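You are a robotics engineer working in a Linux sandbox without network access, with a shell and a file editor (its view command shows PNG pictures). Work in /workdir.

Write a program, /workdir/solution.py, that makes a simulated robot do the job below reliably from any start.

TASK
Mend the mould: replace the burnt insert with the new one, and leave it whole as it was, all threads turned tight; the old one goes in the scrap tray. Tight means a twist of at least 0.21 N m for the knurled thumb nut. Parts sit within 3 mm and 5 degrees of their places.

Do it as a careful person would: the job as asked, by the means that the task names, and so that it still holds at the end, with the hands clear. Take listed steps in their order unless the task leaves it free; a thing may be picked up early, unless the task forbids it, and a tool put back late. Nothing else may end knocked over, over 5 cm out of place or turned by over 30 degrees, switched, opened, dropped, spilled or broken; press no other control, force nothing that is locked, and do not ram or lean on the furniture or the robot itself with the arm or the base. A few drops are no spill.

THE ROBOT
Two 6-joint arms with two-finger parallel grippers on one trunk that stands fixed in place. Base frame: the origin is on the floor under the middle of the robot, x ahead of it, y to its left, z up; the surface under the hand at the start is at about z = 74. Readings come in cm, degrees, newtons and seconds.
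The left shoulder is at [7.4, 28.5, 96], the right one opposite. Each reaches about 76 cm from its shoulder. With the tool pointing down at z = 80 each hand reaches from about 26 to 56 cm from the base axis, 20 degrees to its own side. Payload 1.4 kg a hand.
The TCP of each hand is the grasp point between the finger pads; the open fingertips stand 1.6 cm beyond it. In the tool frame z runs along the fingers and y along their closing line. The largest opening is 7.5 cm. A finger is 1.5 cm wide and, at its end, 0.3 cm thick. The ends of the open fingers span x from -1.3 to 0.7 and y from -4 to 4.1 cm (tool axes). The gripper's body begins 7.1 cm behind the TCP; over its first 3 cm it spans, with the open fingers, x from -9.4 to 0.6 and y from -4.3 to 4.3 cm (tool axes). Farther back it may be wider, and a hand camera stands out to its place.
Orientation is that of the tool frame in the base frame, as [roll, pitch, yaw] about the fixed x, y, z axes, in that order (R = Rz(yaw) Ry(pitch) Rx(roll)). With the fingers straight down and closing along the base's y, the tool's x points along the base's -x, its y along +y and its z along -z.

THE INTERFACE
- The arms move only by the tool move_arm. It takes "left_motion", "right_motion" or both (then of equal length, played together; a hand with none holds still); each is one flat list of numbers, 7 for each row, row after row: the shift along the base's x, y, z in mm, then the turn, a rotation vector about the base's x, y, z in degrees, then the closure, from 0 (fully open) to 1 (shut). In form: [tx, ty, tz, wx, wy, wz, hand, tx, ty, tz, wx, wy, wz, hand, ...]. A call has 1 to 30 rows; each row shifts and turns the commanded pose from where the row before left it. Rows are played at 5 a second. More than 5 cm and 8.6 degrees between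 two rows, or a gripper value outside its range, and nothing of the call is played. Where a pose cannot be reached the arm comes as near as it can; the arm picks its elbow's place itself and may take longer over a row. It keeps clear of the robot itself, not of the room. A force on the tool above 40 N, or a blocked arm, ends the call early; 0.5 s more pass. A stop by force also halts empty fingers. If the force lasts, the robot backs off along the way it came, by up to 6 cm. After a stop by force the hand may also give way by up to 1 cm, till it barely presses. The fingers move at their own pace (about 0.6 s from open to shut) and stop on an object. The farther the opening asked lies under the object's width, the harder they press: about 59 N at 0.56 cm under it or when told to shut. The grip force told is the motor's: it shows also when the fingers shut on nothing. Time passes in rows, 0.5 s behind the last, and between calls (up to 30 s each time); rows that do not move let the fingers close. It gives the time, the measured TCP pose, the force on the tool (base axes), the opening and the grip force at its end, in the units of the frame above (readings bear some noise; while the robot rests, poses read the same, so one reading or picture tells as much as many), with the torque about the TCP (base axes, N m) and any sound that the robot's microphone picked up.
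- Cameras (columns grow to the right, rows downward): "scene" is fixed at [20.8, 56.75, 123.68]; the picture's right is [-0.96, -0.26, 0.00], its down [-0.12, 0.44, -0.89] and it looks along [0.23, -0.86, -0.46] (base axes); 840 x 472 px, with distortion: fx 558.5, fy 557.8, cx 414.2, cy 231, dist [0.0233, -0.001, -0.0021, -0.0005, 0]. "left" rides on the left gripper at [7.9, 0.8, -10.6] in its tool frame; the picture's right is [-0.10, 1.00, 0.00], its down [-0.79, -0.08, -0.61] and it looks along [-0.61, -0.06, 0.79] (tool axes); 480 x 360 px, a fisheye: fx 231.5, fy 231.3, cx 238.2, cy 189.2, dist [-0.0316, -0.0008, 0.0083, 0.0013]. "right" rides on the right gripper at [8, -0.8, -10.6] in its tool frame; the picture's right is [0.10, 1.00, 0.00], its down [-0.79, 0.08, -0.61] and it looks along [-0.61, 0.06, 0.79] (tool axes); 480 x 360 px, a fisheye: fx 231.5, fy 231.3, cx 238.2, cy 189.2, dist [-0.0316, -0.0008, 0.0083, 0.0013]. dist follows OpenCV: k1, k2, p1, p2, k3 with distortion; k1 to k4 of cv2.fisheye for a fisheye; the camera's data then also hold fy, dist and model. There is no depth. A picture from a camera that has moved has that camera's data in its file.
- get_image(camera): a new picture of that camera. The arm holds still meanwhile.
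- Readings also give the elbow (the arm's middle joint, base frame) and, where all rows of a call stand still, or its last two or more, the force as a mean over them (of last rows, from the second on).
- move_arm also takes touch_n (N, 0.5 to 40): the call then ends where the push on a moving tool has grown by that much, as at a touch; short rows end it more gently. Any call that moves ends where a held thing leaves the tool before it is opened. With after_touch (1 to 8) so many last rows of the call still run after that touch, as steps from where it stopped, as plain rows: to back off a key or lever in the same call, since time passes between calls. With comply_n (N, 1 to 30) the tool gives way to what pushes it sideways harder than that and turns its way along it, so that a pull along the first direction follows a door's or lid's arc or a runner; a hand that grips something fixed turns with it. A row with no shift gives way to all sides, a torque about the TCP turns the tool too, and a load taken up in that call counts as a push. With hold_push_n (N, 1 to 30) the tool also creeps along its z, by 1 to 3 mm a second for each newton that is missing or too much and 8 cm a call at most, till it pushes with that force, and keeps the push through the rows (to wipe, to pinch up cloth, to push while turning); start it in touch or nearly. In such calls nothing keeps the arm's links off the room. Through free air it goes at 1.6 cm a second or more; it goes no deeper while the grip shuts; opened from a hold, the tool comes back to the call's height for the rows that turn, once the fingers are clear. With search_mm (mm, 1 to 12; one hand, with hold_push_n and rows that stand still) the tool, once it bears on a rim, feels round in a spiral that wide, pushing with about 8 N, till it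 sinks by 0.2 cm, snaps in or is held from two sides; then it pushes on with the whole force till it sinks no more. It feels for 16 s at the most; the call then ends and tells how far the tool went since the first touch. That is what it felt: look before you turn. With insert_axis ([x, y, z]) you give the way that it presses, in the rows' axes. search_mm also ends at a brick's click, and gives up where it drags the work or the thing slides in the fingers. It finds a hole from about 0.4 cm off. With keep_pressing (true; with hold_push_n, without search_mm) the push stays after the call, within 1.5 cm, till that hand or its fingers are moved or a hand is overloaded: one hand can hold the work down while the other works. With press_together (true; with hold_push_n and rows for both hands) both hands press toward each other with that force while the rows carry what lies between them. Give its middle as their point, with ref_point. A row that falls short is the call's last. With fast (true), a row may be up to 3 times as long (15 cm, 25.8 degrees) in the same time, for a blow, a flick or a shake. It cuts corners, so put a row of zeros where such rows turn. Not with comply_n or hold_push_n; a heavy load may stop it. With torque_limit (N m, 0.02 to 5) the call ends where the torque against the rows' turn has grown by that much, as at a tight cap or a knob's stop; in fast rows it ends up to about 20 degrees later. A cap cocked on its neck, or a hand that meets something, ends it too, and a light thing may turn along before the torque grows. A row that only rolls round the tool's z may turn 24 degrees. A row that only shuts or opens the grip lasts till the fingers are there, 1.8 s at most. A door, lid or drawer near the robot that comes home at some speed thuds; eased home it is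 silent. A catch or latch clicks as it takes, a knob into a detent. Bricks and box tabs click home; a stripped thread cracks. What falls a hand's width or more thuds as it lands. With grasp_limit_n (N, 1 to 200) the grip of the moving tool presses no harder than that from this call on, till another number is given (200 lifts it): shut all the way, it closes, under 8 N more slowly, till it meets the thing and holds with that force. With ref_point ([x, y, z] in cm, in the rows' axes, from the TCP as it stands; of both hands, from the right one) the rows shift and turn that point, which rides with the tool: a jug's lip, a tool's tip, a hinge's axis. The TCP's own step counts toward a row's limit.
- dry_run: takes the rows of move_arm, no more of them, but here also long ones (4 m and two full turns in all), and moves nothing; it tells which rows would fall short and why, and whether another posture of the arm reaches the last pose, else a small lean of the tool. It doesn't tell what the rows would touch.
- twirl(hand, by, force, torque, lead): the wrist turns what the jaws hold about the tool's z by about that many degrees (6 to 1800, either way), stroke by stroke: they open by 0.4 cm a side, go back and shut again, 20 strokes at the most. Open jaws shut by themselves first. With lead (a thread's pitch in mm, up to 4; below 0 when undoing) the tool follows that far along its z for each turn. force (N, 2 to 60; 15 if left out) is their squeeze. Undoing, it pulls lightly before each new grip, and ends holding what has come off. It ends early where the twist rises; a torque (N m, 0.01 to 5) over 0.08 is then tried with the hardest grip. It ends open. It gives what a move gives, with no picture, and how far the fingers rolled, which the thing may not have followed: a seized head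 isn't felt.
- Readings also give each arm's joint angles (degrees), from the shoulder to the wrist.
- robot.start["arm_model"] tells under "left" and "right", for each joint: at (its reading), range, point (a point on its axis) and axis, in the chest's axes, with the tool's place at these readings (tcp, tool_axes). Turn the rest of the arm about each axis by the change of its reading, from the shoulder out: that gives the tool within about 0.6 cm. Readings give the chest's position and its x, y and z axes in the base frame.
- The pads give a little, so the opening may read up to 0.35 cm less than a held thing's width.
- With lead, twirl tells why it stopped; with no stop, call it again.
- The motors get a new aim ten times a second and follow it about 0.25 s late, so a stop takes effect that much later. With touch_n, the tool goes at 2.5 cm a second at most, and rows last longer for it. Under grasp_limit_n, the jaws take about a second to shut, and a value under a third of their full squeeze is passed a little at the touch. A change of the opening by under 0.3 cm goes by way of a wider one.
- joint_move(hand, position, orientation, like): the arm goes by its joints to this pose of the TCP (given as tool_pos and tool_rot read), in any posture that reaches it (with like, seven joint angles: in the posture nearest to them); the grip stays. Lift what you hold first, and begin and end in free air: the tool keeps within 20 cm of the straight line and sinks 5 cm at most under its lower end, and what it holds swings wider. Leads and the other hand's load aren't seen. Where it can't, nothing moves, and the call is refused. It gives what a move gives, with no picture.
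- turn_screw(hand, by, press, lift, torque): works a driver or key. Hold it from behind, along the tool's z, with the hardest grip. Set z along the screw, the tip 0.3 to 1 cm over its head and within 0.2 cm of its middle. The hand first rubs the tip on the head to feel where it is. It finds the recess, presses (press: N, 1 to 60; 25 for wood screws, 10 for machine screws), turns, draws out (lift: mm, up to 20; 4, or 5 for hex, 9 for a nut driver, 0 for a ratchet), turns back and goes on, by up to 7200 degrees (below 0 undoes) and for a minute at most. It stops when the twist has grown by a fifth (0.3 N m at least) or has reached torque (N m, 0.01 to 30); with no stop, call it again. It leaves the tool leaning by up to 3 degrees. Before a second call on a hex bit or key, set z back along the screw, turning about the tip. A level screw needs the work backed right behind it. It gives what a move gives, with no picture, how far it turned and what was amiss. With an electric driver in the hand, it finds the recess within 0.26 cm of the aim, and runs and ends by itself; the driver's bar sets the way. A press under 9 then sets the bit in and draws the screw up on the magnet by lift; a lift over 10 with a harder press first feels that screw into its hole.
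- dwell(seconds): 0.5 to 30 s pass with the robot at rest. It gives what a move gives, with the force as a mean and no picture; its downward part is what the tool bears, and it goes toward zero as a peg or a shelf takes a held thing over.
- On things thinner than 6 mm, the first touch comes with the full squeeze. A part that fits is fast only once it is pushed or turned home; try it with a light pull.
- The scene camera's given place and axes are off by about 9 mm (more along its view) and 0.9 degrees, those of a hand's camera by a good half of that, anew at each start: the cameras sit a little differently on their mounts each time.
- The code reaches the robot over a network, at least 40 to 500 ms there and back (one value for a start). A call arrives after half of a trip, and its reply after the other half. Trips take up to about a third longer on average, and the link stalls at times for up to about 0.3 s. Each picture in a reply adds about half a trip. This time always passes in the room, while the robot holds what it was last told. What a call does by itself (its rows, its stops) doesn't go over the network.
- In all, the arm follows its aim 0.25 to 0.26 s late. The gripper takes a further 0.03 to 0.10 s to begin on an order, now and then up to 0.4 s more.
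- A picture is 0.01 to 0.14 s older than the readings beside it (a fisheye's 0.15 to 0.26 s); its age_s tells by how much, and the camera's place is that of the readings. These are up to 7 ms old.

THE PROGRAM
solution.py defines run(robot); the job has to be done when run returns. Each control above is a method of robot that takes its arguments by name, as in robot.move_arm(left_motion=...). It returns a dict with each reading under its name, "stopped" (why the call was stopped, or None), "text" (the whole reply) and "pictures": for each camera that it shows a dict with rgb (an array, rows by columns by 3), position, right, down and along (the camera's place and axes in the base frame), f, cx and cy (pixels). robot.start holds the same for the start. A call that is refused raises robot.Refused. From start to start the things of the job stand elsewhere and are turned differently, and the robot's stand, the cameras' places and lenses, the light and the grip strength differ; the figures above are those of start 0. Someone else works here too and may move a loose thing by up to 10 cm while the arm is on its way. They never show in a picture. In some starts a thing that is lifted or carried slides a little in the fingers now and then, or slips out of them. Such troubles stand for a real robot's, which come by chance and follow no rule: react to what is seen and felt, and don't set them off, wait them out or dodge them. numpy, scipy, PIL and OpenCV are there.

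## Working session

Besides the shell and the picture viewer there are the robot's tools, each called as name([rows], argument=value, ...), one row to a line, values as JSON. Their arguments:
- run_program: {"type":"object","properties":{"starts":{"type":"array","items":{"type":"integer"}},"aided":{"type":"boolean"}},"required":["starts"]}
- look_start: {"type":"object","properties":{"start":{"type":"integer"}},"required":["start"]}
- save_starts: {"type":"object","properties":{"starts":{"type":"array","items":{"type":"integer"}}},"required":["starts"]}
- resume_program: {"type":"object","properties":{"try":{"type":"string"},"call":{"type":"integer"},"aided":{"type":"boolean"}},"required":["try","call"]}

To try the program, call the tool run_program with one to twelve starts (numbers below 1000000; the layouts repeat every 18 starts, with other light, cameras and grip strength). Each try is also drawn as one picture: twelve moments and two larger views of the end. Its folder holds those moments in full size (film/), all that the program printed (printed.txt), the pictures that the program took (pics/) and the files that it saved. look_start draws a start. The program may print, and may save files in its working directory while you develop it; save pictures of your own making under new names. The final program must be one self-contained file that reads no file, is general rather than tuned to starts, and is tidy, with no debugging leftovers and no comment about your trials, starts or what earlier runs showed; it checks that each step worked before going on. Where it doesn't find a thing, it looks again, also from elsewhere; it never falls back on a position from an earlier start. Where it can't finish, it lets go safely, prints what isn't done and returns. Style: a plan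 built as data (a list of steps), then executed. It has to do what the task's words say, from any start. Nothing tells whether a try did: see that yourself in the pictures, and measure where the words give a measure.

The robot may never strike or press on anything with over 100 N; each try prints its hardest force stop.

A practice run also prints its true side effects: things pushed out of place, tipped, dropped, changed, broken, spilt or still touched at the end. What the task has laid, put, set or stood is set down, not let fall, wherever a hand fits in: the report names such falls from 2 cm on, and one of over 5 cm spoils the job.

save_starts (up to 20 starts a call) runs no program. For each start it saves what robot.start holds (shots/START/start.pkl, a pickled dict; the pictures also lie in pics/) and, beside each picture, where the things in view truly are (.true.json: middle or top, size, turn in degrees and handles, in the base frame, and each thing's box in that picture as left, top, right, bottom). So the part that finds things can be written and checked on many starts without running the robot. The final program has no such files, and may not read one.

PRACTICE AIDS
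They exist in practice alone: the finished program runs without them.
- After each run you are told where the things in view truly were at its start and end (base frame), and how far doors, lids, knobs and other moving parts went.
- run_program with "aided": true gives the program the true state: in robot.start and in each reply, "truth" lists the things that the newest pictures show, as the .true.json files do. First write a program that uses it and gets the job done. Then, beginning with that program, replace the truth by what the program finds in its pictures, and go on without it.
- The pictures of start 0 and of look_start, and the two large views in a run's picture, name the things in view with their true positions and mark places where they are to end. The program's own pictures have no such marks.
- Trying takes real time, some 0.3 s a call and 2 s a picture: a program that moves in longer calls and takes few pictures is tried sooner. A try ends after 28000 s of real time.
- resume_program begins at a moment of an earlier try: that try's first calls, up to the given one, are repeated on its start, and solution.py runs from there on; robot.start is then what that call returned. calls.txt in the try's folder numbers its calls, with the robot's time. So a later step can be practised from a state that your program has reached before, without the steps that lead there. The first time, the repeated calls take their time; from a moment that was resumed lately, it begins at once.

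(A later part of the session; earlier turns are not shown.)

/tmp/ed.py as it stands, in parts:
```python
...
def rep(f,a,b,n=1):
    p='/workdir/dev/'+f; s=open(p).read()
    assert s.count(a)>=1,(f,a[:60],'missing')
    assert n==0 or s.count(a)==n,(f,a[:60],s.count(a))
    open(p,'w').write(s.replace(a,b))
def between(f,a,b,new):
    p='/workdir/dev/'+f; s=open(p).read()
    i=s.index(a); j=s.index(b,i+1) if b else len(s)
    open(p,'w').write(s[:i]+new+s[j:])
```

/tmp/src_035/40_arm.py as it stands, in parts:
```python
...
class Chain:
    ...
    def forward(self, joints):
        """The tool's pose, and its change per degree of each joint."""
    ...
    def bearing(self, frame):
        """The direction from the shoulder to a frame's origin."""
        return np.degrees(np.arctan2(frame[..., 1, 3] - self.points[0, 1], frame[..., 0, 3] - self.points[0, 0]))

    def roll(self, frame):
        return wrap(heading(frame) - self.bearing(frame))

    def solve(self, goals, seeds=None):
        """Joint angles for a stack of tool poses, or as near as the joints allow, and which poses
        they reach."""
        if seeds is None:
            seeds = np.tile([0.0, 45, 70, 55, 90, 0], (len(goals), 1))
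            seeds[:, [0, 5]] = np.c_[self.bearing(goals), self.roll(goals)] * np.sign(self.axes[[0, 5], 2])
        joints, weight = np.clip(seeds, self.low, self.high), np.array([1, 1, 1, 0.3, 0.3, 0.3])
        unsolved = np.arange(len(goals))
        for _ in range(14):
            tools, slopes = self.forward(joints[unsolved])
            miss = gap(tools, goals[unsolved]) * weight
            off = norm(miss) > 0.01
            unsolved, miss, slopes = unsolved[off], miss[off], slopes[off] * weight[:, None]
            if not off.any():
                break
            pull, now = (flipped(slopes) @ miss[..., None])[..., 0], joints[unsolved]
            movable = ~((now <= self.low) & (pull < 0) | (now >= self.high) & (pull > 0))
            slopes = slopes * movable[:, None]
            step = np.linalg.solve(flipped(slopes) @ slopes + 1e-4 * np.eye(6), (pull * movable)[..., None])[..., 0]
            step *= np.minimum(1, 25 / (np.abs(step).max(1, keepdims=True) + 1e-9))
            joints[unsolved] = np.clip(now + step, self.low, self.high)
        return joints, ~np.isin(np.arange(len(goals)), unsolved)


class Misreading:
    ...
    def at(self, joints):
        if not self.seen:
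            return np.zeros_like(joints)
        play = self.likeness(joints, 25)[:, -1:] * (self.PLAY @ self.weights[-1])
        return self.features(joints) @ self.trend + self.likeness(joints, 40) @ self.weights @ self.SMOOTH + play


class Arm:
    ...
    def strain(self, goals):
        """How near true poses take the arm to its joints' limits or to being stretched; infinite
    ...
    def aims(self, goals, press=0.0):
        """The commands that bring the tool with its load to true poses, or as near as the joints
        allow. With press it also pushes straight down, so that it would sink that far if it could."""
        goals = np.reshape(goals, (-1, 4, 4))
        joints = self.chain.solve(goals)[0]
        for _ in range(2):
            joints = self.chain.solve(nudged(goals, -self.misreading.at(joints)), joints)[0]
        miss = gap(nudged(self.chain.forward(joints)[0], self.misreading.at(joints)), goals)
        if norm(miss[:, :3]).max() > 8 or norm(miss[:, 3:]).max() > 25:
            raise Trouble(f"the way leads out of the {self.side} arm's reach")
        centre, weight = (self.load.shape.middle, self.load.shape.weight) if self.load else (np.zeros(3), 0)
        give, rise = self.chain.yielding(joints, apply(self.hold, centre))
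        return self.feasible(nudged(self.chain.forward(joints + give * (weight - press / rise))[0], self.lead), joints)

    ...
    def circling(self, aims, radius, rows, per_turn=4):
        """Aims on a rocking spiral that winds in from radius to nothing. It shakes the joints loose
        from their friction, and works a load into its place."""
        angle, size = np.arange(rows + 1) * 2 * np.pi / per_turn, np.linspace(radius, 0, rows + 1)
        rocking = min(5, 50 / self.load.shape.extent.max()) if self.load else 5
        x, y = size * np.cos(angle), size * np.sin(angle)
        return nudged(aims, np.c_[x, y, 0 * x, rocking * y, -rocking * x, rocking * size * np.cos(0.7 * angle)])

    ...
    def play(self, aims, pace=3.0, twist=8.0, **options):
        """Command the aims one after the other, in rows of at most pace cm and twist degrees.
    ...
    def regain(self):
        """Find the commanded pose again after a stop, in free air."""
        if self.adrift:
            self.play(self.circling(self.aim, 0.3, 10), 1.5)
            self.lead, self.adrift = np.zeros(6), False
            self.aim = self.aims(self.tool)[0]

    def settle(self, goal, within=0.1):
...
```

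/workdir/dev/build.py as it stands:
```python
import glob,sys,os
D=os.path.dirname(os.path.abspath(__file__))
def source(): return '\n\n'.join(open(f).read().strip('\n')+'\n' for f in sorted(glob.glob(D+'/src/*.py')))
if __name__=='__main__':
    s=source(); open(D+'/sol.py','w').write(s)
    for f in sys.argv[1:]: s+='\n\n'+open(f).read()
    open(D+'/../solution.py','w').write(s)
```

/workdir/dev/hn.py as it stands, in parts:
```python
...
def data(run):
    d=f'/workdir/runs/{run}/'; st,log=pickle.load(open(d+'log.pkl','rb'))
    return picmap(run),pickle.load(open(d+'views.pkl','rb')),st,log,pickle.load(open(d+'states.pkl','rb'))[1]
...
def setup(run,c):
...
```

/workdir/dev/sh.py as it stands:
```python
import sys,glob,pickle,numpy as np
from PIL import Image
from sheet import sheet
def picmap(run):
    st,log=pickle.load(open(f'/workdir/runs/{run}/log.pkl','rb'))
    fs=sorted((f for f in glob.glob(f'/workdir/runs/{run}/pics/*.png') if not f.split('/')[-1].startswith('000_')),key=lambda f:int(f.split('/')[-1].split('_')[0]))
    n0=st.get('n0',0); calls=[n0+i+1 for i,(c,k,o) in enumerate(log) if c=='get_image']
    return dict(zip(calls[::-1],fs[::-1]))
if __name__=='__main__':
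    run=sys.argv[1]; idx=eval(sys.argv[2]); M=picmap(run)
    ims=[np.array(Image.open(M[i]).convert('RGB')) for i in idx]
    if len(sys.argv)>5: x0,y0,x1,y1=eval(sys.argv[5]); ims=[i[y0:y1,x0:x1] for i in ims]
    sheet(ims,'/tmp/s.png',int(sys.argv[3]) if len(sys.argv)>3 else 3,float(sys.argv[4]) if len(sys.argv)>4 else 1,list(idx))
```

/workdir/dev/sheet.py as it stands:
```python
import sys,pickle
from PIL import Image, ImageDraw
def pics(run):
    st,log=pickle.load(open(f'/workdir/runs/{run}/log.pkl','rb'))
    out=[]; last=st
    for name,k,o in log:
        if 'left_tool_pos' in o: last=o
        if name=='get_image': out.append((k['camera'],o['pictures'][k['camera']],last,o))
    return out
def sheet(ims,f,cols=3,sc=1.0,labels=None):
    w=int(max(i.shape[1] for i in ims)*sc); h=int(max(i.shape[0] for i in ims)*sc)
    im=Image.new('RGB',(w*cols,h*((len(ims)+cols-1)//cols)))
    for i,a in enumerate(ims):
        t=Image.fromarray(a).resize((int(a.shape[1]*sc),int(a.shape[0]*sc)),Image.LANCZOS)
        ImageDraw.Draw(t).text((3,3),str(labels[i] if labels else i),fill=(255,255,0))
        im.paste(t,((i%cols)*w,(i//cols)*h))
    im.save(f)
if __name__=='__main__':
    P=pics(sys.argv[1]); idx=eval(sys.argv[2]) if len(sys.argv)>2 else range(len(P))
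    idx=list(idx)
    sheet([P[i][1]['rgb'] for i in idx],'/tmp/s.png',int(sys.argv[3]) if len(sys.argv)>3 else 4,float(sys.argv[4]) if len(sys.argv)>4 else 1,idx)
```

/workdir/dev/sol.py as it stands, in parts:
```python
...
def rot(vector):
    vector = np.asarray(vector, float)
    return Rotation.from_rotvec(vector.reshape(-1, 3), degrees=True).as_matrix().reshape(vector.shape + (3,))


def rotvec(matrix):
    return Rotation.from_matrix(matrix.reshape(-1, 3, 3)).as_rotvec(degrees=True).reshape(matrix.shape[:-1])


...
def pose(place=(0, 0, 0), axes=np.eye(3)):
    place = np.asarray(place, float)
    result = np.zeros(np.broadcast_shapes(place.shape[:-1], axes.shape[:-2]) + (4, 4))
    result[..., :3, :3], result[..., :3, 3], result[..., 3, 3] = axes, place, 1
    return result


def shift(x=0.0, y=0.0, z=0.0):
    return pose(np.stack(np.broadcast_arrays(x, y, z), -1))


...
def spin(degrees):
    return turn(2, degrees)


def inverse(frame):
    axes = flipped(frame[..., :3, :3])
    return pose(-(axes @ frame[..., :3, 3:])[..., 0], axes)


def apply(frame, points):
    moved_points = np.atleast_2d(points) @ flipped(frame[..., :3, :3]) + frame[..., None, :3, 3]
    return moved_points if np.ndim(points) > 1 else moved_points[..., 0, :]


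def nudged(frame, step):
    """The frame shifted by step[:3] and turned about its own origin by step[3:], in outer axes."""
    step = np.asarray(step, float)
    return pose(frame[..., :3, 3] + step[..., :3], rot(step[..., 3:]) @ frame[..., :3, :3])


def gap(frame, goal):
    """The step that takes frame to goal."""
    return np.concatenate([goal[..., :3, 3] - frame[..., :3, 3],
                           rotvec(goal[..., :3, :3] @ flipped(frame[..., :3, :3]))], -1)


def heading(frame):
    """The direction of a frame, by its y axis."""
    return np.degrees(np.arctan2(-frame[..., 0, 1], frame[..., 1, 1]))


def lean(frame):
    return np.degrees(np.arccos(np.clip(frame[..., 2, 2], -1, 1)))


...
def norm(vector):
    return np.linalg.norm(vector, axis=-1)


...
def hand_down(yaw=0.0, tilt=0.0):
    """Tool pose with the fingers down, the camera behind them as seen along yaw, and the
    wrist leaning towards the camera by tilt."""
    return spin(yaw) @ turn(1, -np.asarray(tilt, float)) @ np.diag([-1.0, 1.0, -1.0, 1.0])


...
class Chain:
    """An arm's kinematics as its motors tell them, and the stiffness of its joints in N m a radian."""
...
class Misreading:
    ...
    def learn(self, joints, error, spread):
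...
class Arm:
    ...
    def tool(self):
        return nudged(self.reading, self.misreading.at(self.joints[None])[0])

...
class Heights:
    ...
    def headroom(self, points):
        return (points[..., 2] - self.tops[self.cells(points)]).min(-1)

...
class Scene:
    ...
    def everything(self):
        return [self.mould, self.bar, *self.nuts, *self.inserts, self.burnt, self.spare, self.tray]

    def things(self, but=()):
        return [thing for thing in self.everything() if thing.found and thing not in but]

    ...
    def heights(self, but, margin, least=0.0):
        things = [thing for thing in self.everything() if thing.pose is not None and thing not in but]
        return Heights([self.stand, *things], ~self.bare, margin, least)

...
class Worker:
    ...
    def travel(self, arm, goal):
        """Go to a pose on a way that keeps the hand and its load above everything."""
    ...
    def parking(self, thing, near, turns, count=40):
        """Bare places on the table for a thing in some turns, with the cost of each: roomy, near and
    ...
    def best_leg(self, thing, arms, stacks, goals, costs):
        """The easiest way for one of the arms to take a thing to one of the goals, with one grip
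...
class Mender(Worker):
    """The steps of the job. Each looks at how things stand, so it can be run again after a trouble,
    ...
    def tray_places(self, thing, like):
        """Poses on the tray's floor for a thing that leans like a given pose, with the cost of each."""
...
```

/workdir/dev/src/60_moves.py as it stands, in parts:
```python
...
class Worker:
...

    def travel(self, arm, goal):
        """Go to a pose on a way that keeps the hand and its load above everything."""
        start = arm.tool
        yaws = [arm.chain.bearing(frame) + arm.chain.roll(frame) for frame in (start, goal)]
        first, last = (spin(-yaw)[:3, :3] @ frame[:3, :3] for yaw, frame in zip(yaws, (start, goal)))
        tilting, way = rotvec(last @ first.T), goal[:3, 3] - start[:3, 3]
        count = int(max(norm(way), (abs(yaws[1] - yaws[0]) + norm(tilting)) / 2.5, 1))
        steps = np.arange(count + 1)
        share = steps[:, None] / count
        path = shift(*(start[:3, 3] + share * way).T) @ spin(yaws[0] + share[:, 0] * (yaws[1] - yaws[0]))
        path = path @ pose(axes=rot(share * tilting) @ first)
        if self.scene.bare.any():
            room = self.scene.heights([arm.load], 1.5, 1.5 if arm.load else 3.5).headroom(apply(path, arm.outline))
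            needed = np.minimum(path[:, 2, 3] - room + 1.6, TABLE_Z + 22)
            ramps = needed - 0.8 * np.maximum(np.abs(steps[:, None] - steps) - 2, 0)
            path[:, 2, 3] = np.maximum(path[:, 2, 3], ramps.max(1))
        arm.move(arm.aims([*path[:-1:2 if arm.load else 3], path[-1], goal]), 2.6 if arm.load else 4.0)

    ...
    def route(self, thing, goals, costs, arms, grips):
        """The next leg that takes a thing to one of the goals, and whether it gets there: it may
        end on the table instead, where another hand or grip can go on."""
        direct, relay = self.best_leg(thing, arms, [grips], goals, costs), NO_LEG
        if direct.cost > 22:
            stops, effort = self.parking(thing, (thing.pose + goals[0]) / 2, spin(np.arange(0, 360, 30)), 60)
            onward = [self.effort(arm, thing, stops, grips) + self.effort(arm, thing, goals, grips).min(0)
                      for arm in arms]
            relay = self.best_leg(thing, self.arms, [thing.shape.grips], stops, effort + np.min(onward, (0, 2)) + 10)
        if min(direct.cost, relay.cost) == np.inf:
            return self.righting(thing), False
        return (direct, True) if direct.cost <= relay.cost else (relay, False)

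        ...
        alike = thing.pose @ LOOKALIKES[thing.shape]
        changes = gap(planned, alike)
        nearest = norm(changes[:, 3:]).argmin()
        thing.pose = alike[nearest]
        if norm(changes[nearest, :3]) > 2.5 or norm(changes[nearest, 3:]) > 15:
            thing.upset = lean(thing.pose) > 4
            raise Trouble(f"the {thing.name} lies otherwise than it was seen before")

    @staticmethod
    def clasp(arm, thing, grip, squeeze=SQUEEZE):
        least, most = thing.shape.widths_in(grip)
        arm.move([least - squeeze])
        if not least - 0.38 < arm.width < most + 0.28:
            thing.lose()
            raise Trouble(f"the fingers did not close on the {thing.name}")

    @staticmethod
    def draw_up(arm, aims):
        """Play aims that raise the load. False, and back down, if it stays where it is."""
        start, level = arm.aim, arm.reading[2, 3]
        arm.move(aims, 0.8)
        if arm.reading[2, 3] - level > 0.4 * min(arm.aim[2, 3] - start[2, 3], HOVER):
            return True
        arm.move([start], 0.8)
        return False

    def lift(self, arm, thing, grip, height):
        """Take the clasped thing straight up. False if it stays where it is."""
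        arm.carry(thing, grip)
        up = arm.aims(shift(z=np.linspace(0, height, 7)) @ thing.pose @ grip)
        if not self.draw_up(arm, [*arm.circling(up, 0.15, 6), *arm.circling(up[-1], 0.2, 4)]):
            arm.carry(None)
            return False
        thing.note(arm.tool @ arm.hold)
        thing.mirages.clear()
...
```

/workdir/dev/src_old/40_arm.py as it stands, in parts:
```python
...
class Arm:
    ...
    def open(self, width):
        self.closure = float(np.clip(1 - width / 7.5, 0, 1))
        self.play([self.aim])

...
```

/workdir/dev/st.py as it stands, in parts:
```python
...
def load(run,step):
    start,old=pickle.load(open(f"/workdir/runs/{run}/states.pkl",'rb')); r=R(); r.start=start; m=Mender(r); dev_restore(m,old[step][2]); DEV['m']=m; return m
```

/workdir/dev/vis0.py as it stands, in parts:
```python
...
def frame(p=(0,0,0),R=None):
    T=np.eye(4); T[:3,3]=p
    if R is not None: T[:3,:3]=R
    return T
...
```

```bash
cd /workdir/dev; cat > /tmp/j.py <<'E'
import pickle,numpy as np,sys
np.set_printoptions(precision=1,suppress=True,linewidth=200)
st,log=pickle.load(open('/workdir/runs/036_start397/log.pkl','rb'))
print(st['arm_model']['right']['range'])
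for i in list(range(369,390))+list(range(len(log)-8,len(log))):
    c,k,o=log[i]
    if 'right_tool_pos' in o: 
        rows=np.array(k.get('right_motion',[])).reshape(-1,7)
        print(i+1,c,len(rows),np.array(o['right_tool_pos']),np.array(o['right_tool_rot']),np.array(o['right_joint angles']),np.array(o['right_contact_force']),o['right_width'],(o['stopped'] or '')[:30])
print(np.array(log[374][1]['right_motion']).reshape(-1,7))
E
python3 /tmp/j.py
```

```text
[[-148.0, 173.0], [-88.0, 118.0], [0.0, 0.0], [2.0, 175.0], [-88.0, 88.0], [2.0, 178.0], [-118.0, 118.0]]
370 move_arm 11 [ 44.3 -11.4  83. ] [179.1 -28.2 -85.4] [ 38.9  64.4   0.   50.4  82.8 112.5 -52. ] [0.7 0.3 0.5] 6.1 
371 move_arm 11 [ 44.1 -11.6  83.1] [179.1 -28.3 -86.2] [ 38.7  63.9   0.   51.   82.9 112.3 -51.4] [1.  1.6 0.1] 6.1 
373 move_arm 7 [ 44.9 -11.1  85.4] [-177.8  -26.3  -87.3] [ 38.6  61.    0.   50.2  83.1 112.4 -51.8] [1.9 2.4 0. ] 6.1 
374 move_arm 1 [ 44.9 -11.2  85.5] [-177.8  -26.3  -87.3] [ 38.6  60.9   0.   50.2  83.1 112.4 -51.8] [0.5 0.4 0.1] 6.1 
375 move_arm 30 [54.4 -6.6 84. ] [-171.6   10.7 -126.3] [ 28.7  74.5   0.   17.5  74.8  93.2 -24.6] [-26.4 -13.2  20.1] 6.36 stopped in row 13 (right hand)
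376 dwell 0 [52.2 -7.9 80.8] [-174.9    4.  -127.4] [ 28.5  82.5   0.    8.7  83.1  93.1 -24. ] [-1.4 -0.5 -3. ] 6.27 
377 move_arm 6 [55.1 -6.3 89.2] [-169.6   16.  -128.1] [ 28.6  70.7   0.   13.4  77.1  93.4 -22.4] [-0.2  0.5  0. ] 6.12 
378 move_arm 11 [54.6 -6.5 87.8] [-170.8   14.8 -127.7] [ 28.4  78.8   0.   -0.2  84.2  92.5 -23.1] [-1.7 -1.1 -1.8] 6.12 
379 move_arm 1 [54.4 -6.7 87.1] [-171.3   13.3 -127.9] [ 28.4  78.1   0.    2.8  83.5  92.7 -23.1] [-3.  -1.3 -2.5] 6.28 
380 move_arm 15 [54.4 -6.7 87.6] [-170.7   13.2 -124.7] [ 28.5  77.4   0.    3.   83.7  92.4 -26.1] [-0.1 -0.2  0.3] 6.28 
381 dwell 0 [54.4 -6.7 87.6] [-170.7   13.2 -124.7] [ 28.5  77.4   0.    3.   83.7  92.4 -26. ] [1. 0. 1.] 6.28 
382 move_arm 11 [54.2 -6.7 87.1] [-171.2   12.5 -124.5] [ 28.6  78.4   0.    2.2  84.3  92.2 -26.3] [0.5 0.2 0. ] 6.28 
383 move_arm 1 [54.2 -6.7 87.2] [-171.1   12.6 -124.5] [ 28.6  78.4   0.    2.1  84.3  92.3 -26.3] [-0.1  0.5 -0.3] 6.28 
384 move_arm 17 [52.9 -7.2 86. ] [-173.5   10.  -133.7] [ 28.4  78.6   0.    4.2  85.8  93.2 -17.7] [1.  1.6 1.2] 6.28 
385 dwell 0 [53.5 -6.8 87.2] [-172.7   12.4 -133.7] [ 28.4  77.8   0.    3.2  85.   93.2 -17.4] [1.5 0.7 1.9] 6.28 
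386 move_arm 11 [53.5 -6.8 87. ] [-173.    12.8 -133.8] [ 28.4  78.6   0.    1.7  85.4  92.8 -17.4] [-0.3 -0.3 -0.3] 6.28 
387 move_arm 1 [53.5 -6.8 87.1] [-173.    12.9 -133.8] [ 28.3  78.7   0.    1.3  85.6  92.8 -17.4] [ 0.  -0.5  0.7] 7.2 
388 move_arm 6 [53.5 -6.8 87.2] [-173.    12.8 -133.8] [ 28.3  78.4   0.    1.6  85.7  92.8 -17.4] [1.8 1.  0.7] 7.2 
389 dwell 0 [53.5 -6.8 87.2] [-173.    12.8 -133.8] [ 28.3  78.4   0.    1.6  85.7  92.8 -17.4] [1.5 0.3 0.5] 7.2 
390 move_arm 11 [53.4 -6.7 87. ] [-173.7   12.9 -133.8] [ 28.3  78.4   0.    2.   85.4  92.1 -17.5] [0.7 1.2 1.4] 7.2 
410 dwell 0 [53.  -6.3 87.7] [-176.8   14.  -134.7] [ 27.8  77.3   0.    2.4  85.9  88.9 -17. ] [2.3 1.8 0.8] 6.23 
411 move_arm 11 [53.6 -6.1 89.5] [-176.6   16.3 -135.7] [ 27.5  69.2   0.   15.   79.2  88.7 -16. ] [ 0.  -1.1  0.7] 6.23 
412 move_arm 16 [ 57.2 -34.9  89.2] [-177.8   13.2 -178.5] [-4.7 76.6  0.   0.2 89.9 90.7 -6. ] [-2.   0.9 -0.9] 6.23 stopped in row 16 (right hand)
413 dwell 0 [ 57.2 -34.9  89.2] [-177.8   13.2 -178.5] [-4.7 76.6  0.   0.2 89.9 90.8 -6. ] [-3.   2.  -0.9] 6.23 
414 move_arm 11 [ 57.  -34.8  89.4] [-178.1   12.3 -179.9] [-4.7 74.2  0.   4.7 88.6 90.8 -4.7] [ 1.4 -0.7 -0.1] 6.23 
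415 move_arm 13 [ 26.3 -37.3  97. ] [-178.3    5.1 -180. ] [-16.4  -8.2   0.  113.8  69.   90.2 -16.3] [-2.1  0.6 -2.5] 6.23 stopped in row 13 (right hand)
416 dwell 0 [ 26.3 -37.3  96.9] [-178.3    4.8  180. ] [-16.4  -7.7   0.  113.7  68.9  90.2 -16.3] [-2.1  1.7 -0.5] 6.23 
417 move_arm 11 [ 26.7 -37.5  97.2] [-178.4    4.8  179.9] [-16.5  -6.8   0.  112.1  69.7  90.2 -16.4] [-0.2 -0.2 -0.9] 6.23 
[[  6.2   6.   -7.1   1.4  -1.7  -0.3   0.2]
 [ -0.8  -1.1  -2.    2.   -0.4  -6.    0.2]
 [ 11.4   8.7  -5.    3.   -2.6  -3.3   0.2]
 [ 11.5   8.6  -5.1   3.   -2.6  -3.3   0.2]
 [  9.4   5.9  -5.8   4.1  -2.4  -6.1   0.2]
 [  6.5   3.2  -4.6   3.6  -1.6  -6.    0.2]
 [  4.2   1.3  -3.3   3.2  -0.9  -6.    0.2]
 [  0.7  -1.1  -1.2   2.6  -0.   -6.    0.2]
 [ -1.   -2.1  -2.2   2.1   0.6  -6.    0.2]
 [ -1.5  -2.3  -4.1   1.7   0.9  -6.1   0.2]
 [ -0.3  -1.5  -0.3   1.7   0.6  -6.2   0.2]
 [ -0.6  -1.5   6.3   1.6   0.5  -6.2   0.2]
 [ -6.7  -4.4   3.1   0.5   2.   -6.3   0.2]
 [-10.6  -5.8   4.2  -0.1   2.7  -6.3   0.2]
 [-11.5  -5.2   3.3  -0.8   2.3  -3.2   0.2]
 [-11.4  -5.2   3.3  -0.8   2.3  -3.2   0.2]
 [  0.5  -0.1   0.6   0.3  -0.5  -6.4   0.2]
 [ -0.2  -0.3   0.3   0.3  -0.9  -6.5   0.2]
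 [ -0.2  -0.2   0.6   0.2  -0.9  -6.5   0.2]
 [ -0.3  -0.3   0.5   0.1  -0.9  -6.5   0.2]
 [ -0.3  -0.2   0.6  -0.   -0.8  -6.5   0.2]
 [ -0.3  -0.2   0.5  -0.1  -0.8  -6.5   0.2]
 [ -0.2  -0.2   0.5  -0.2  -0.7  -6.5   0.2]
 [ -0.3  -0.1   0.3  -0.3  -0.7  -6.5   0.2]
 [ -0.3  -0.2   0.4  -0.4  -0.6  -6.5   0.2]
 [ -0.4  -0.2   0.3  -0.5  -0.5  -6.5   0.2]
 [ -0.4  -0.3   0.5  -0.5  -0.4  -6.5   0.2]
 [ -0.4  -0.1   0.5  -0.6  -0.3  -6.5   0.2]
 [ -0.5  -0.2   0.4  -0.6  -0.1  -6.5   0.2]
 [ -0.2  -0.    0.1  -0.2  -0.   -2.2   0.2]]
```

View /workdir/runs/036_start397/film.png

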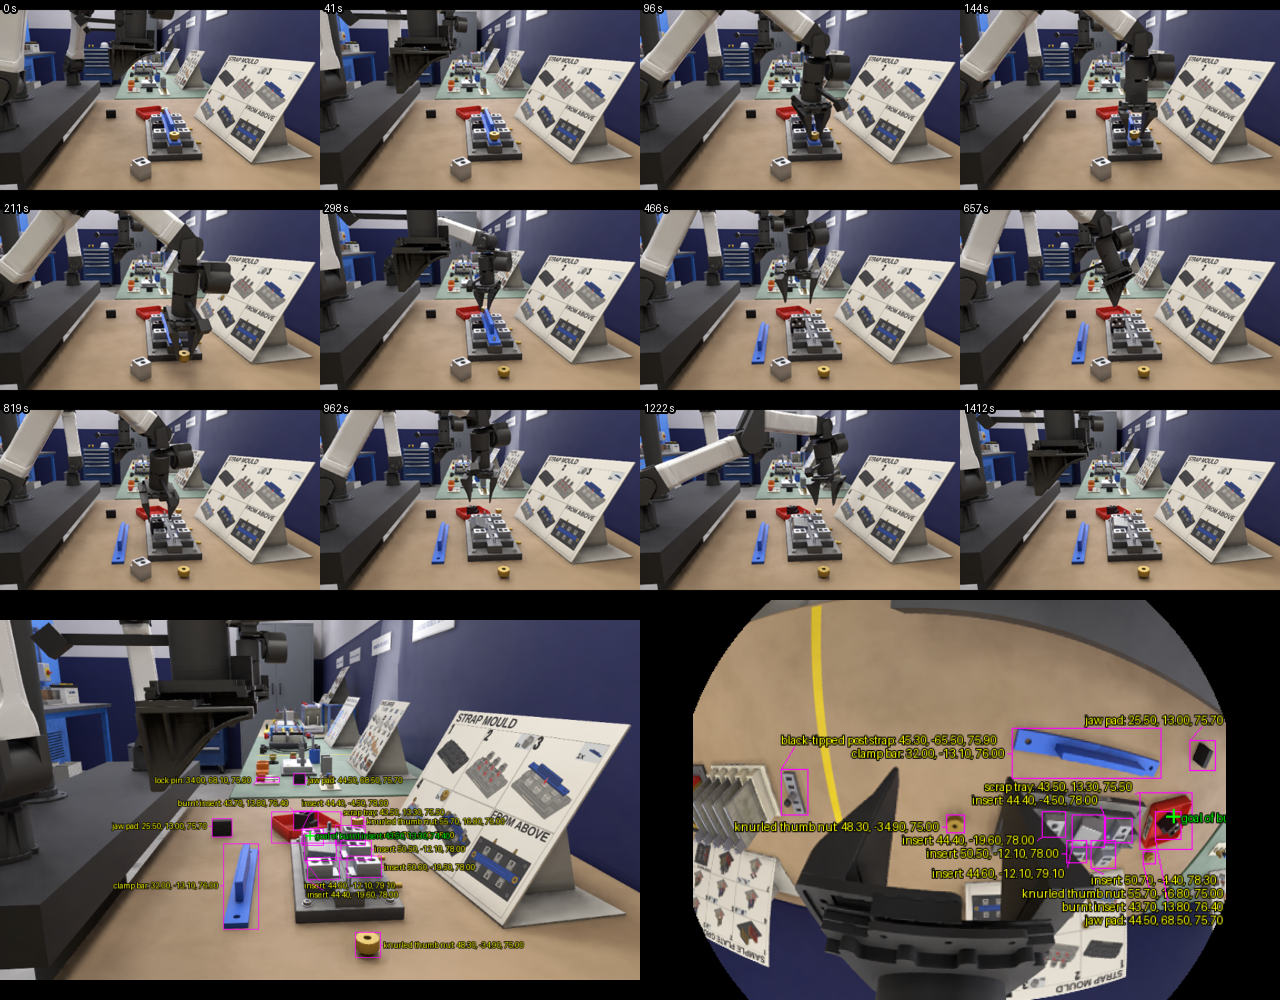

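```bash
cd /workdir/dev; cat r2.py | head -40 | cut -c1-220; tail -12 mock.py | cut -c1-250
```

```text
"""offline: routes of the bar from the table to its home, the same way round"""
from r1 import *
b=sc.bar; home=sc.home(b); print('home',home[:3,3])
for t in(*sc.nuts,): t.pose=None; t.doubt()
for x,y in eval(sys.argv[1]):
    for yaw in(-35,-15,0,15,35):
        b.note(shift(x,y,TABLE_Z)@spin(yaw)); out=[]; t=time.process_time()
        if sc.heights([b],0).elbowroom(apply(b.pose,BAR.points))<.3: continue
        for i in range(4):
            try: l,direct=w.route(b,home[None],[0],w.arms,BAR.grips)
            except Trouble: out.append('X'); direct=False; break
            out.append(f"{l.arm.side[0]}{l.cost:.0f}@{l.goal[0,3]:.0f},{l.goal[1,3]:.0f},{heading(l.goal):.0f}")
            if direct: break
            b.note(BAR.grounded(l.goal))
        print((x,y),yaw,'OK ' if direct else 'BAD',' | '.join(out),f"{time.process_time()-t:.1f}s",flush=True)
        for t in d:
            if t['name']!='insert' or t['centre'][2]<77: T[t['name']]=t
    if 'insert' not in T or 'scrap tray' not in T: print(s,'incomplete'); continue
    P=lambda t:shift(*t['centre'][:2],74)@spin(t['yaw']+90)
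    sc.set_mould(P(T['clamp bar'])); sc.burnt.home=sc.spare.home=sc.inserts.pop(1).home; sc.put_home(sc.burnt)
    sc.spare.note(P(T['insert'])); sc.tray.note(P(T['scrap tray'])); F=Heights.FLOOR; my=sc.mould.pose[1,3]
    sc.bare=(F[...,0]>17)&(F[...,0]<sc.mould.pose[0,3]+(20 if s in(15,3,10,17) else 14))&(F[...,1]>my-42)&(F[...,1]<47)|(F[...,0]>17)&(F[...,0]<72)&(F[...,1]>my+18)&(F[...,1]<47); sc.bare&=norm(F[...,:2]-(25.5,my+25))>2.3
    t=time.time(); out=[]; DEV['m']=m; DEV['f']=open('/tmp/trace.txt','w')
    for step in PLAN[1:]:
        ok=carry_out(m,step); out.append(f"{ok}:{r.t:.0f}")
        if not ok: break
    print(s,*out,r.n,f"{time.time()-t:.0f}s")
```

```bash
cd /workdir/dev; cat r1.py | head -22 | cut -c1-250; cat > r3.py <<'E'
from hn import *
run='036_start401'
M,views,st,log,states=data(run)
sc,v,arm,T=setup(run,229)
class R: start=st
w=Mender(R); w.scene=sc
for a,s in zip(w.arms,states[max(states)][2]['arms']):
    a.mount=s[0]; a.misreading.seen=s[4][:-1]; a.misreading.learn(*s[4][-1])
t=sc.burnt; print(t.pose[:3,3],[(x.name,x.pose[:3,3]) for x in sc.things() if not x.fitted])
goals,costs=w.tray_places(t,np.eye(4)); grips=t.shape.grips
for count in(60,200,600):
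    t0=time.process_time()
    stops,effort=w.parking(t,(t.pose+goals[0])/2,spin(np.arange(0,360,30)),count)
    onward=[w.effort(a,t,stops,grips)+w.effort(a,t,goals,grips).min(0) for a in w.arms]
    relay=w.best_leg(t,w.arms,[grips],stops,effort+np.min(onward,(0,2))+10)
    print(count,len(stops),[np.isfinite(o).any(1).sum() for o in onward],np.isfinite(w.effort(w.arms[0],t,stops,grips)).any(1).sum(),relay.cost,relay.goal is not None and relay.goal[:3,3],time.process_time()-t0)
    if count==60: print(sorted({tuple(np.round(s[:2,3]).astype(int).tolist()) for s in stops}))
E
python3 r3.py
```

```text
"""offline: repeated righting from many fallen poses"""
import sys; sys.path.insert(0,'/workdir/dev')
import os; os.chdir('/workdir/dev')
from hn import *
run='026_start340'
M,views,st,log,states=data(run)
sc,v,arm,T=setup(run,300)
class R:
    start=st; Refused=Exception
w=Worker(R()); w.scene=sc
S=states[max(states)][2]
for a,x in zip(w.arms,S['arms']):
    a.mount=x[0]; seen=x[4]; a.misreading.seen=seen[:-1]; a.misreading.learn(*seen[-1])
sc.nuts[1].pose=None; sc.nuts[1].doubt()
def settle(th,f):
    l=float(lean(f)); sh=th.shape
    up=f[:3,2]; ax=np.cross([0,0,1],up); ax=ax/(norm(ax)+1e-9)
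    if sh is NUT: to=0 if l<28 else 47 if l<70 else 90 if l<125 else 180
    elif sh is INSERT: to=0 if l<30 else 90 if l<135 else 180
    else: to=0 if l<45 else 108
    return sh.grounded(nudged(f,np.r_[0,0,0,ax*(to-l)]))
def trial(th,x,y,yaw,fall):Traceback (most recent call last):
  File "/workdir/dev/r3.py", line 9, in <module>
    t=sc.burnt; print(t.pose[:3,3],[(x.name,x.pose[:3,3]) for x in sc.things() if not x.fitted])
                      ~~~~~~^^^^^^
TypeError: 'NoneType' object is not subscriptable
```

```bash
cd /workdir/dev; sed -i 's/setup(run,229)/setup(run,max(c for c in views if c<=244 and c in M and "burnt insert" in dict(views[c][1])))/' r3.py; python3 r3.py
```

```text
[ 39.87 -33.99  73.89] [('mould', array([47.59, -7.58, 74.  ])), ('clamp bar', array([31.98, -3.92, 73.94])), ('right nut', array([ 47.97, -29.93,  73.93])), ('left nut', array([39.88, 14.07, 73.93])), ('burnt insert', array([ 39.87, -33.99,  73.89])), ('new insert', array([ 34.96, -25.83,  73.99])), ('scrap tray', array([47.86, 24.36, 73.86]))]
60 720 [np.int64(0), np.int64(114)] 594 inf False 24.936724261000002
[(32, -40), (32, -38), (32, -36), (32, -34), (32, 20), (32, 22), (32, 24), (32, 26), (34, -40), (34, -38), (34, -36), (34, -34), (34, 18), (34, 20), (34, 22), (34, 24), (34, 26), (34, 28), (36, -40), (36, -38), (36, -36), (36, -34), (36, 28), (38, -40), (38, -38), (38, -36), (38, -34), (40, -42), (40, -40), (40, -38), (40, -36), (40, -34), (40, -32), (42, -42), (42, -40), (42, -38), (42, -36), (42, -34), (44, -42), (44, -40), (44, -38), (44, -36), (46, -42), (46, -40), (46, -38), (48, -42), (48, -40), (48, -38), (50, -40), (50, -38), (52, -40), (52, -38), (52, -36), (54, -40), (54, -38), (54, -36), (54, -34), (56, -40), (56, -38), (56, -36), (56, -34), (56, -32), (56, -30),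 (56, -28), (56, 12), (56, 14), (58, -38), (58, -36), (58, -34), (58, -32), (58, -30), (58, -28), (58, 12), (58, 14), (58, 16), (58, 18)]
200 2400 [np.int64(0), np.int64(1114)] 1324 25.756398513150824 [34. 16. 74.] 78.34883513199999
600 3672 [np.int64(0), np.int64(1748)] 2074 25.756398513150824 [34. 16. 74.] 109.96758372
```

```bash
cd /workdir/dev; cat > /tmp/e.py <<'E'
from ed import *
rep('src/60_moves.py',"""        if direct.cost > 22:
            stops, effort = self.parking(thing, (thing.pose + goals[0]) / 2, spin(np.arange(0, 360, 30)), 60)
""","""        for count, bearable in ((60, 22), (240, 1000)):
            if min(direct.cost, relay.cost) < bearable:
                break
            stops, effort = self.parking(thing, (thing.pose + goals[0]) / 2, spin(np.arange(0, 360, 30)), count)
""")
rep('src/40_arm.py','''    def solve(self, goals, seeds=None):
        """Joint angles for a stack of tool poses, or as near as the joints allow, and which poses
        they reach."""''','''    def solve(self, goals, seeds=None, heed=0.3):
        """Joint angles for a stack of tool poses, or as near as the joints allow, and which poses
        they reach. A degree off counts as much as heed cm."""''')
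rep('src/40_arm.py',"np.array([1, 1, 1, 0.3, 0.3, 0.3])","np.repeat([1, heed], 3)")
rep('src/40_arm.py',"""        for _ in range(2):
            joints = self.chain.solve(nudged(goals, -self.misreading.at(joints)), joints)[0]
""","""        for heed in (0.05, 0.05):
            joints = self.chain.solve(nudged(goals, -self.misreading.at(joints)), joints, heed)[0]
""")
rep('src/40_arm.py',"""        if self.adrift:
            self.play(self.circling(self.aim, 0.3, 10), 1.5)
""","""        if self.adrift:
            inward = self.chain.points[1] - self.aim[:3, 3]
            unstretched = shift(*inward / norm(inward) * 5 * (self.joints[2] < 25)) @ self.aim
            self.play(self.circling(unstretched, 0.3, 10), 1.5)
""")
E
PYTHONPATH=.:$PYTHONPATH python3 /tmp/e.py
cat > r4.py <<'E'
"""offline: how far travel's aims stray, with both weights, for legs between logged looks"""
from hn import *
run=sys.argv[1]
M,views,st,log,states=data(run)
class R: start=st
w=Mender(R)
for a,s in zip(w.arms,states[max(states)][2]['arms']):
    a.mount=s[0]; a.misreading.seen=s[4][:-1]; a.misreading.learn(*s[4][-1])
P={'left':[],'right':[]}
for c in sorted(views):
    side=log[c-1][1]['camera']; a=w.arms[side=='left']; P[side].append((c,views[c][0]@inverse(a.mount)))
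for side,L in P.items():
    arm=w.arms[side=='left']
    for (c0,start),(c1,goal) in zip(L,L[1:]):
        yaws = [arm.chain.bearing(frame) + arm.chain.roll(frame) for frame in (start, goal)]
        first, last = (spin(-yaw)[:3, :3] @ frame[:3, :3] for yaw, frame in zip(yaws, (start, goal)))
        tilting, way = rotvec(last @ first.T), goal[:3, 3] - start[:3, 3]
        count = int(max(norm(way), (abs(yaws[1] - yaws[0]) + norm(tilting)) / 2.5, 1))
        if count<5: continue
        steps = np.arange(count + 1); share = steps[:, None] / count
        path = shift(*(start[:3, 3] + share * way).T) @ spin(yaws[0] + share[:, 0] * (yaws[1] - yaws[0]))
        path = path @ pose(axes=rot(share * tilting) @ first); path[1:-1,2,3]=np.maximum(path[1:-1,2,3],84); out=[]
        for heed in(.3,.05):
            j=arm.chain.solve(path)[0]
            for _ in range(2): j=arm.chain.solve(nudged(path,-arm.misreading.at(j)),j,heed)[0]
            miss=gap(path,nudged(arm.chain.forward(j)[0],arm.misreading.at(j))); out.append((norm(miss[:,:3]).max(),miss[:,2].min(),norm(miss[:,3:]).max(),np.abs(np.diff(j,axis=0)).max()))
        if out[0][0]>.3 or out[1][2]>1: print(side,c0,c1,*[np.array(o) for o in out])
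E
for r in 036_start397 036_start389 036_start402; do echo $r; python3 r4.py $r | head -14; done
```

```text
036_start397
036_start389
036_start402
```

```bash
cd /workdir/dev; cat > r5.py <<'E'
from hn import *
run='036_start397'
M,views,st,log,states=data(run)
class R: start=st
sc,v,_,T=setup(run,372)
w=Mender(R); w.scene=sc
for a,s in zip(w.arms,states[max(states)][2]['arms']):
    a.mount=s[0]; a.misreading.seen=s[4][:-1]; a.misreading.learn(*s[4][-1])
arm=w.arms[0]; w.link.reply=log[373][2]; arm.opening=6.1; print(arm.tool[:3,3],heading(arm.tool))
goal=shift(44.39,-11.36,82.9)@hand_down(-76,0)
def move(aims,*a):
    j=arm.chain.solve(aims)[0]; T=nudged(aims,arm.misreading.at(j)); room=sc.heights([],.5).headroom(apply(T,arm.outline))
    for t,q,r in list(zip(T,j,room))[::2]: print(t[:3,3],f"yaw {heading(t):.0f} lean {180-lean(t):.0f} room {r:.1f}",q)
arm.move=move
_s=Chain.solve
for h in(.3,.05):
    Chain.solve=lambda s,g,seeds=None,heed=.3:_s(s,g,seeds,h if heed<.3 else heed); print(h); w.travel(arm,goal)
E
python3 r5.py
```

```text
[ 45.43 -11.16  85.76] 93.81280224928531
0.3
[ 45.43 -11.16  85.76] yaw 94 lean 29 room 2.5 [ 38.62  61.02  50.    83.28 112.4  -51.78]
[ 45.09 -11.43  85.38] yaw 82 lean 25 room 2.1 [ 36.28  63.    45.33  85.48 107.58 -42.69]
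[48.87 -8.8  83.32] yaw 68 lean 15 room -0.1 [ 33.64  73.3   24.61  85.46 102.36 -32.34]
[49.31 -8.74 82.82] yaw 55 lean 10 room 1.5 [ 31.02  74.92  20.82  85.25  97.71 -22.96]
[49.11 -9.06 82.5 ] yaw 42 lean 6 room 1.1 [ 28.45  75.12  20.54  85.21  93.51 -13.37]
[48.97 -9.32 83.1 ] yaw 30 lean 5 room 1.5 [26.01 73.9  21.38 85.31 89.9  -3.47]
[ 47.35 -10.2   83.98] yaw 17 lean 9 room 1.4 [23.79 69.65 29.05 85.45 87.03  6.84]
[ 44.87 -11.27  84.94] yaw 4 lean 14 room 1.6 [21.86 62.5  42.67 83.34 84.98 17.66]
[ 44.8  -11.28  84.92] yaw -9 lean 11 room 1.6 [20.29 55.79 54.6  75.05 83.76 29.07]
[ 44.72 -11.3   84.9 ] yaw -22 lean 9 room 1.6 [19.14 49.9  64.72 67.81 83.45 41.01]
[ 44.64 -11.31  84.87] yaw -35 lean 7 room 1.6 [18.48 44.78 73.28 61.62 84.04 53.47]
[ 44.56 -11.33  84.84] yaw -48 lean 5 room 1.6 [18.34 40.41 80.41 56.7  85.45 66.38]
[ 44.48 -11.34  84.85] yaw -61 lean 3 room 1.6 [18.68 36.79 86.06 53.34 87.44 79.73]
[ 44.4  -11.36  84.87] yaw -74 lean 0 room 1.7 [19.47 34.04 90.12 51.67 89.68 93.46]
[ 44.39 -11.36  82.9 ] yaw -76 lean 0 room 0.4 [19.64 35.35 92.7  47.82 90.04 95.78]
0.05
[ 45.43 -11.16  85.76] yaw 94 lean 29 room 2.5 [ 38.62  61.07  49.92  83.34 112.4  -51.76]
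[ 46.63 -10.24  84.92] yaw 82 lean 23 room 1.5 [ 36.29  66.32  38.52  85.5  107.44 -42.37]
[47.68 -9.58 84.2 ] yaw 69 lean 16 room 0.7 [ 33.77  69.54  30.99  85.47 102.57 -33.09]
[48.16 -9.42 83.78] yaw 56 lean 11 room 2.4 [ 31.14  71.17  26.88  85.39  97.89 -23.54]
[48.1  -9.6  83.72] yaw 43 lean 8 room 2.2 [ 28.51  71.24  26.07  85.36  93.61 -13.67]
[ 47.5  -10.04  83.99] yaw 30 lean 8 room 2.4 [26.01 69.88 28.28 85.43 89.93 -3.51]
[ 46.27 -10.67  84.47] yaw 17 lean 11 room 1.2 [23.77 67.18 33.55 85.49 87.02  6.91]
[ 44.87 -11.27  84.94] yaw 4 lean 14 room 1.6 [21.86 62.76 42.2  83.68 84.99 17.64]
[ 44.8  -11.28  84.91] yaw -9 lean 11 room 1.6 [20.29 55.8  54.59 75.06 83.76 29.07]
[ 44.72 -11.3   84.89] yaw -22 lean 9 room 1.6 [19.14 49.88 64.76 67.77 83.45 41.02]
[ 44.64 -11.31  84.87] yaw -35 lean 7 room 1.6 [18.48 44.76 73.32 61.58 84.04 53.47]
[ 44.56 -11.33  84.84] yaw -48 lean 5 room 1.6 [18.34 40.43 80.39 56.71 85.45 66.38]
[ 44.48 -11.34  84.85] yaw -61 lean 3 room 1.6 [18.68 36.8  86.05 53.34 87.44 79.72]
[ 44.4  -11.36  84.86] yaw -74 lean 0 room 1.7 [19.47 34.05 90.11 51.67 89.68 93.46]
[ 44.39 -11.36  82.9 ] yaw -76 lean 0 room 0.4 [19.64 35.36 92.69 47.83 90.04 95.78]
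```

```bash
cd /workdir/dev; sed -n '/^def pose/,$p' src/10_geometry.py
```

```text
def pose(place=(0, 0, 0), axes=np.eye(3)):
    place = np.asarray(place, float)
    result = np.zeros(np.broadcast_shapes(place.shape[:-1], axes.shape[:-2]) + (4, 4))
    result[..., :3, :3], result[..., :3, 3], result[..., 3, 3] = axes, place, 1
    return result


def shift(x=0.0, y=0.0, z=0.0):
    return pose(np.stack(np.broadcast_arrays(x, y, z), -1))


def turn(axis, degrees):
    return pose(axes=rot(np.multiply.outer(degrees, np.eye(3)[axis])))


def spin(degrees):
    return turn(2, degrees)


def inverse(frame):
    axes = flipped(frame[..., :3, :3])
    return pose(-(axes @ frame[..., :3, 3:])[..., 0], axes)


def apply(frame, points):
    moved_points = np.atleast_2d(points) @ flipped(frame[..., :3, :3]) + frame[..., None, :3, 3]
    return moved_points if np.ndim(points) > 1 else moved_points[..., 0, :]


def nudged(frame, step):
    """The frame shifted by step[:3] and turned about its own origin by step[3:], in outer axes."""
    step = np.asarray(step, float)
    return pose(frame[..., :3, 3] + step[..., :3], rot(step[..., 3:]) @ frame[..., :3, :3])


def gap(frame, goal):
    """The step that takes frame to goal."""
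    return np.concatenate([goal[..., :3, 3] - frame[..., :3, 3],
                           rotvec(goal[..., :3, :3] @ flipped(frame[..., :3, :3]))], -1)


def heading(frame):
    """The direction of a frame, by its y axis."""
    return np.degrees(np.arctan2(-frame[..., 0, 1], frame[..., 1, 1]))


def lean(frame):
    return np.degrees(np.arccos(np.clip(frame[..., 2, 2], -1, 1)))


def direction(points):
    """The direction in which points stretch farthest, from 0 to 180 degrees."""
    x, y = np.linalg.eigh(np.cov(points[:, :2].T))[1][:, 1]
    return np.degrees(np.arctan2(y, x)) % 180


def wrap(degrees):
    return (degrees + 180) % 360 - 180


def norm(vector):
    return np.linalg.norm(vector, axis=-1)


def grid(*axes):
    return np.array(list(itertools.product(*axes)), float)


def span(half, step):
    count = int(round(half / step))
    return np.arange(-count, count + 1) * step


def combined(first, second):
    """Every pose of the first stack times every pose of the second."""
    return (np.reshape(first, (-1, 1, 4, 4)) @ np.reshape(second, (1, -1, 4, 4))).reshape(-1, 4, 4)


def hand_down(yaw=0.0, tilt=0.0):
    """Tool pose with the fingers down, the camera behind them as seen along yaw, and the
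    wrist leaning towards the camera by tilt."""
    return spin(yaw) @ turn(1, -np.asarray(tilt, float)) @ np.diag([-1.0, 1.0, -1.0, 1.0])
```

```bash
cd /workdir/dev; cat > /tmp/e.py <<'E'
from ed import *
rep('src/40_arm.py','''    def solve(self, goals, seeds=None, heed=0.3):
        """Joint angles for a stack of tool poses, or as near as the joints allow, and which poses
        they reach. A degree off counts as much as heed cm."""''','''    def solve(self, goals, seeds=None):
        """Joint angles for a stack of tool poses, or as near as the joints allow, and which poses
        they reach."""''')
rep('src/40_arm.py',"np.repeat([1, heed], 3)","np.array([1, 1, 1, 0.3, 0.3, 0.3])")
rep('src/40_arm.py',"""        for heed in (0.05, 0.05):
            joints = self.chain.solve(nudged(goals, -self.misreading.at(joints)), joints, heed)[0]
""","""        for _ in range(2):
            joints = self.chain.solve(nudged(goals, -self.misreading.at(joints)), joints)[0]
""")
rep('src/40_arm.py','''"""Find the commanded pose again after a stop, in free air."""''','''"""Find the commanded pose again after a stop, in free air. A stretched arm is drawn in."""''')
rep('src/10_geometry.py','''def heading(frame):''','''def between(first, last, shares):
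    """The poses at some shares of the straight way from one pose to another."""
    return nudged(first, np.outer(shares, gap(first, last)))


def heading(frame):''')
between('src/60_moves.py','    def travel(self, arm, goal):','        if self.scene.bare.any():','''    @staticmethod
    def straight_way(arm, goal):
        """Poses about 1 cm apart that lead to a goal. As the hand turns, its lean turns with it, unless
        that takes it out of reach."""
        ends = np.array([arm.tool, goal])
        yaws = arm.chain.bearing(ends) + arm.chain.roll(ends)
        own_leans, outer_leans = inverse(hand_down(yaws)) @ ends, ends @ inverse(hand_down(yaws))
        count = int(max(norm(gap(*ends)[:3]), (np.ptp(yaws) + norm(gap(*own_leans)[3:])) / 2.5, 1))
        shares = np.linspace(0, 1, count + 1)
        places, turning = between(*ends, shares)[:, :3, 3], hand_down(np.linspace(*yaws, count + 1))
        turns = turning @ between(*own_leans, shares), between(*outer_leans, shares) @ turning
        ways = [pose(places, frames[:, :3, :3]) for frames in turns]
        return min(ways, key=lambda way: np.isinf(arm.strain(way[::3])).sum())

    def travel(self, arm, goal):
        """Go to a pose on a way that keeps the hand and its load above everything."""
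        path = self.straight_way(arm, goal)
        steps = np.arange(len(path))
''')
E
PYTHONPATH=.:$PYTHONPATH python3 /tmp/e.py; sed -n '/# ---- moving the arms/,/def rest/p' src/60_moves.py; grep -n "between" src/*.py | cut -c1-140; sed -i 's/^_s=Chain.solve/w.travel(arm,goal); raise SystemExit/' r5.py; python3 r5.py
```

```text
    # ---- moving the arms

    @staticmethod
    def straight_way(arm, goal):
        """Poses about 1 cm apart that lead to a goal. As the hand turns, its lean turns with it, unless
        that takes it out of reach."""
        ends = np.array([arm.tool, goal])
        yaws = arm.chain.bearing(ends) + arm.chain.roll(ends)
        own_leans, outer_leans = inverse(hand_down(yaws)) @ ends, ends @ inverse(hand_down(yaws))
        count = int(max(norm(gap(*ends)[:3]), (np.ptp(yaws) + norm(gap(*own_leans)[3:])) / 2.5, 1))
        shares = np.linspace(0, 1, count + 1)
        places, turning = between(*ends, shares)[:, :3, 3], hand_down(np.linspace(*yaws, count + 1))
        turns = turning @ between(*own_leans, shares), between(*outer_leans, shares) @ turning
        ways = [pose(places, frames[:, :3, :3]) for frames in turns]
        return min(ways, key=lambda way: np.isinf(arm.strain(way[::3])).sum())

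    def travel(self, arm, goal):
        """Go to a pose on a way that keeps the hand and its load above everything."""
        path = self.straight_way(arm, goal)
        steps = np.arange(len(path))
        if self.scene.bare.any():
            room = self.scene.heights([arm.load], 1.5, 1.5 if arm.load else 3.5).headroom(apply(path, arm.outline))
            needed = np.minimum(path[:, 2, 3] - room + 1.6, TABLE_Z + 22)
            ramps = needed - 0.8 * np.maximum(np.abs(steps[:, None] - steps) - 2, 0)
            path[:, 2, 3] = np.maximum(path[:, 2, 3], ramps.max(1))
        arm.move(arm.aims([*path[:-1:2 if arm.load else 3], path[-1], goal]), 2.6 if arm.load else 4.0)

    def rest(self, arm):
src/10_geometry.py:73:def between(first, last, shares):
src/30_shapes.py:52:    weight is in N, widths are those between jaws that close along its x, y and z, and alike are
src/30_shapes.py:66:        """The least and the most that the jaws may find; a body taken askew turns between them."""
src/30_shapes.py:186:# the corners, and the samples between them. The left hand is the mirror image.
src/50_scene.py:387:        """See how the load lies between the fingers, where it can only slide down and swing about
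src/60_moves.py:9:    """The shift that draws a tool up between whatever lies beside its open fingers."""
src/60_moves.py:33:        places, turning = between(*ends, shares)[:, :3, 3], hand_down(np.linspace(*yaws, count + 1))
src/60_moves.py:34:        turns = turning @ between(*own_leans, shares), between(*outer_leans, shares) @ turning
[ 45.43 -11.16  85.76] 93.81280224928531
[ 45.43 -11.16  85.76] yaw 94 lean 29 room 2.5 [ 38.62  61.02  50.    83.28 112.4  -51.78]
[ 45.35 -11.18  85.55] yaw 82 lean 27 room 2.0 [ 37.45  61.5   48.35  82.47 111.08 -40.63]
[ 45.27 -11.19  85.5 ] yaw 70 lean 25 room 1.7 [ 36.11  61.44  47.23  81.71 109.72 -29.59]
[ 45.19 -11.21  85.65] yaw 58 lean 22 room 1.6 [ 34.63  60.74  46.83  80.94 108.3  -18.64]
[ 45.11 -11.22  85.71] yaw 44 lean 20 room 1.6 [ 33.05  59.43  47.8   79.49 106.82  -7.74]
[ 45.03 -11.24  85.71] yaw 31 lean 18 room 1.7 [ 31.38  57.5   50.12  77.42 105.26   3.14]
[ 44.95 -11.25  85.67] yaw 17 lean 16 room 1.7 [ 29.68  55.03  53.62  74.82 103.62  14.04]
[ 44.88 -11.27  85.62] yaw 4 lean 14 room 1.7 [ 27.97  52.15  58.    71.88 101.9   25.  ]
[ 44.8  -11.28  85.55] yaw -9 lean 11 room 1.8 [ 26.28  49.09  62.9   68.73 100.09  36.04]
[ 44.72 -11.3   85.43] yaw -22 lean 9 room 1.8 [24.66 45.97 68.17 65.37 98.22 47.18]
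[ 44.64 -11.31  85.28] yaw -35 lean 7 room 1.7 [23.16 42.88 73.64 61.93 96.31 58.48]
[ 44.56 -11.33  85.13] yaw -48 lean 5 room 1.7 [21.81 39.85 79.17 58.5  94.37 69.99]
[ 44.48 -11.34  85.  ] yaw -61 lean 3 room 1.8 [20.67 36.92 84.6  55.2  92.41 81.73]
[ 44.4  -11.36  84.9 ] yaw -74 lean 0 room 1.7 [19.77 34.11 89.79 52.09 90.39 93.75]
[ 44.39 -11.36  82.9 ] yaw -76 lean 0 room 0.4 [19.64 35.35 92.7  47.82 90.04 95.78]
```

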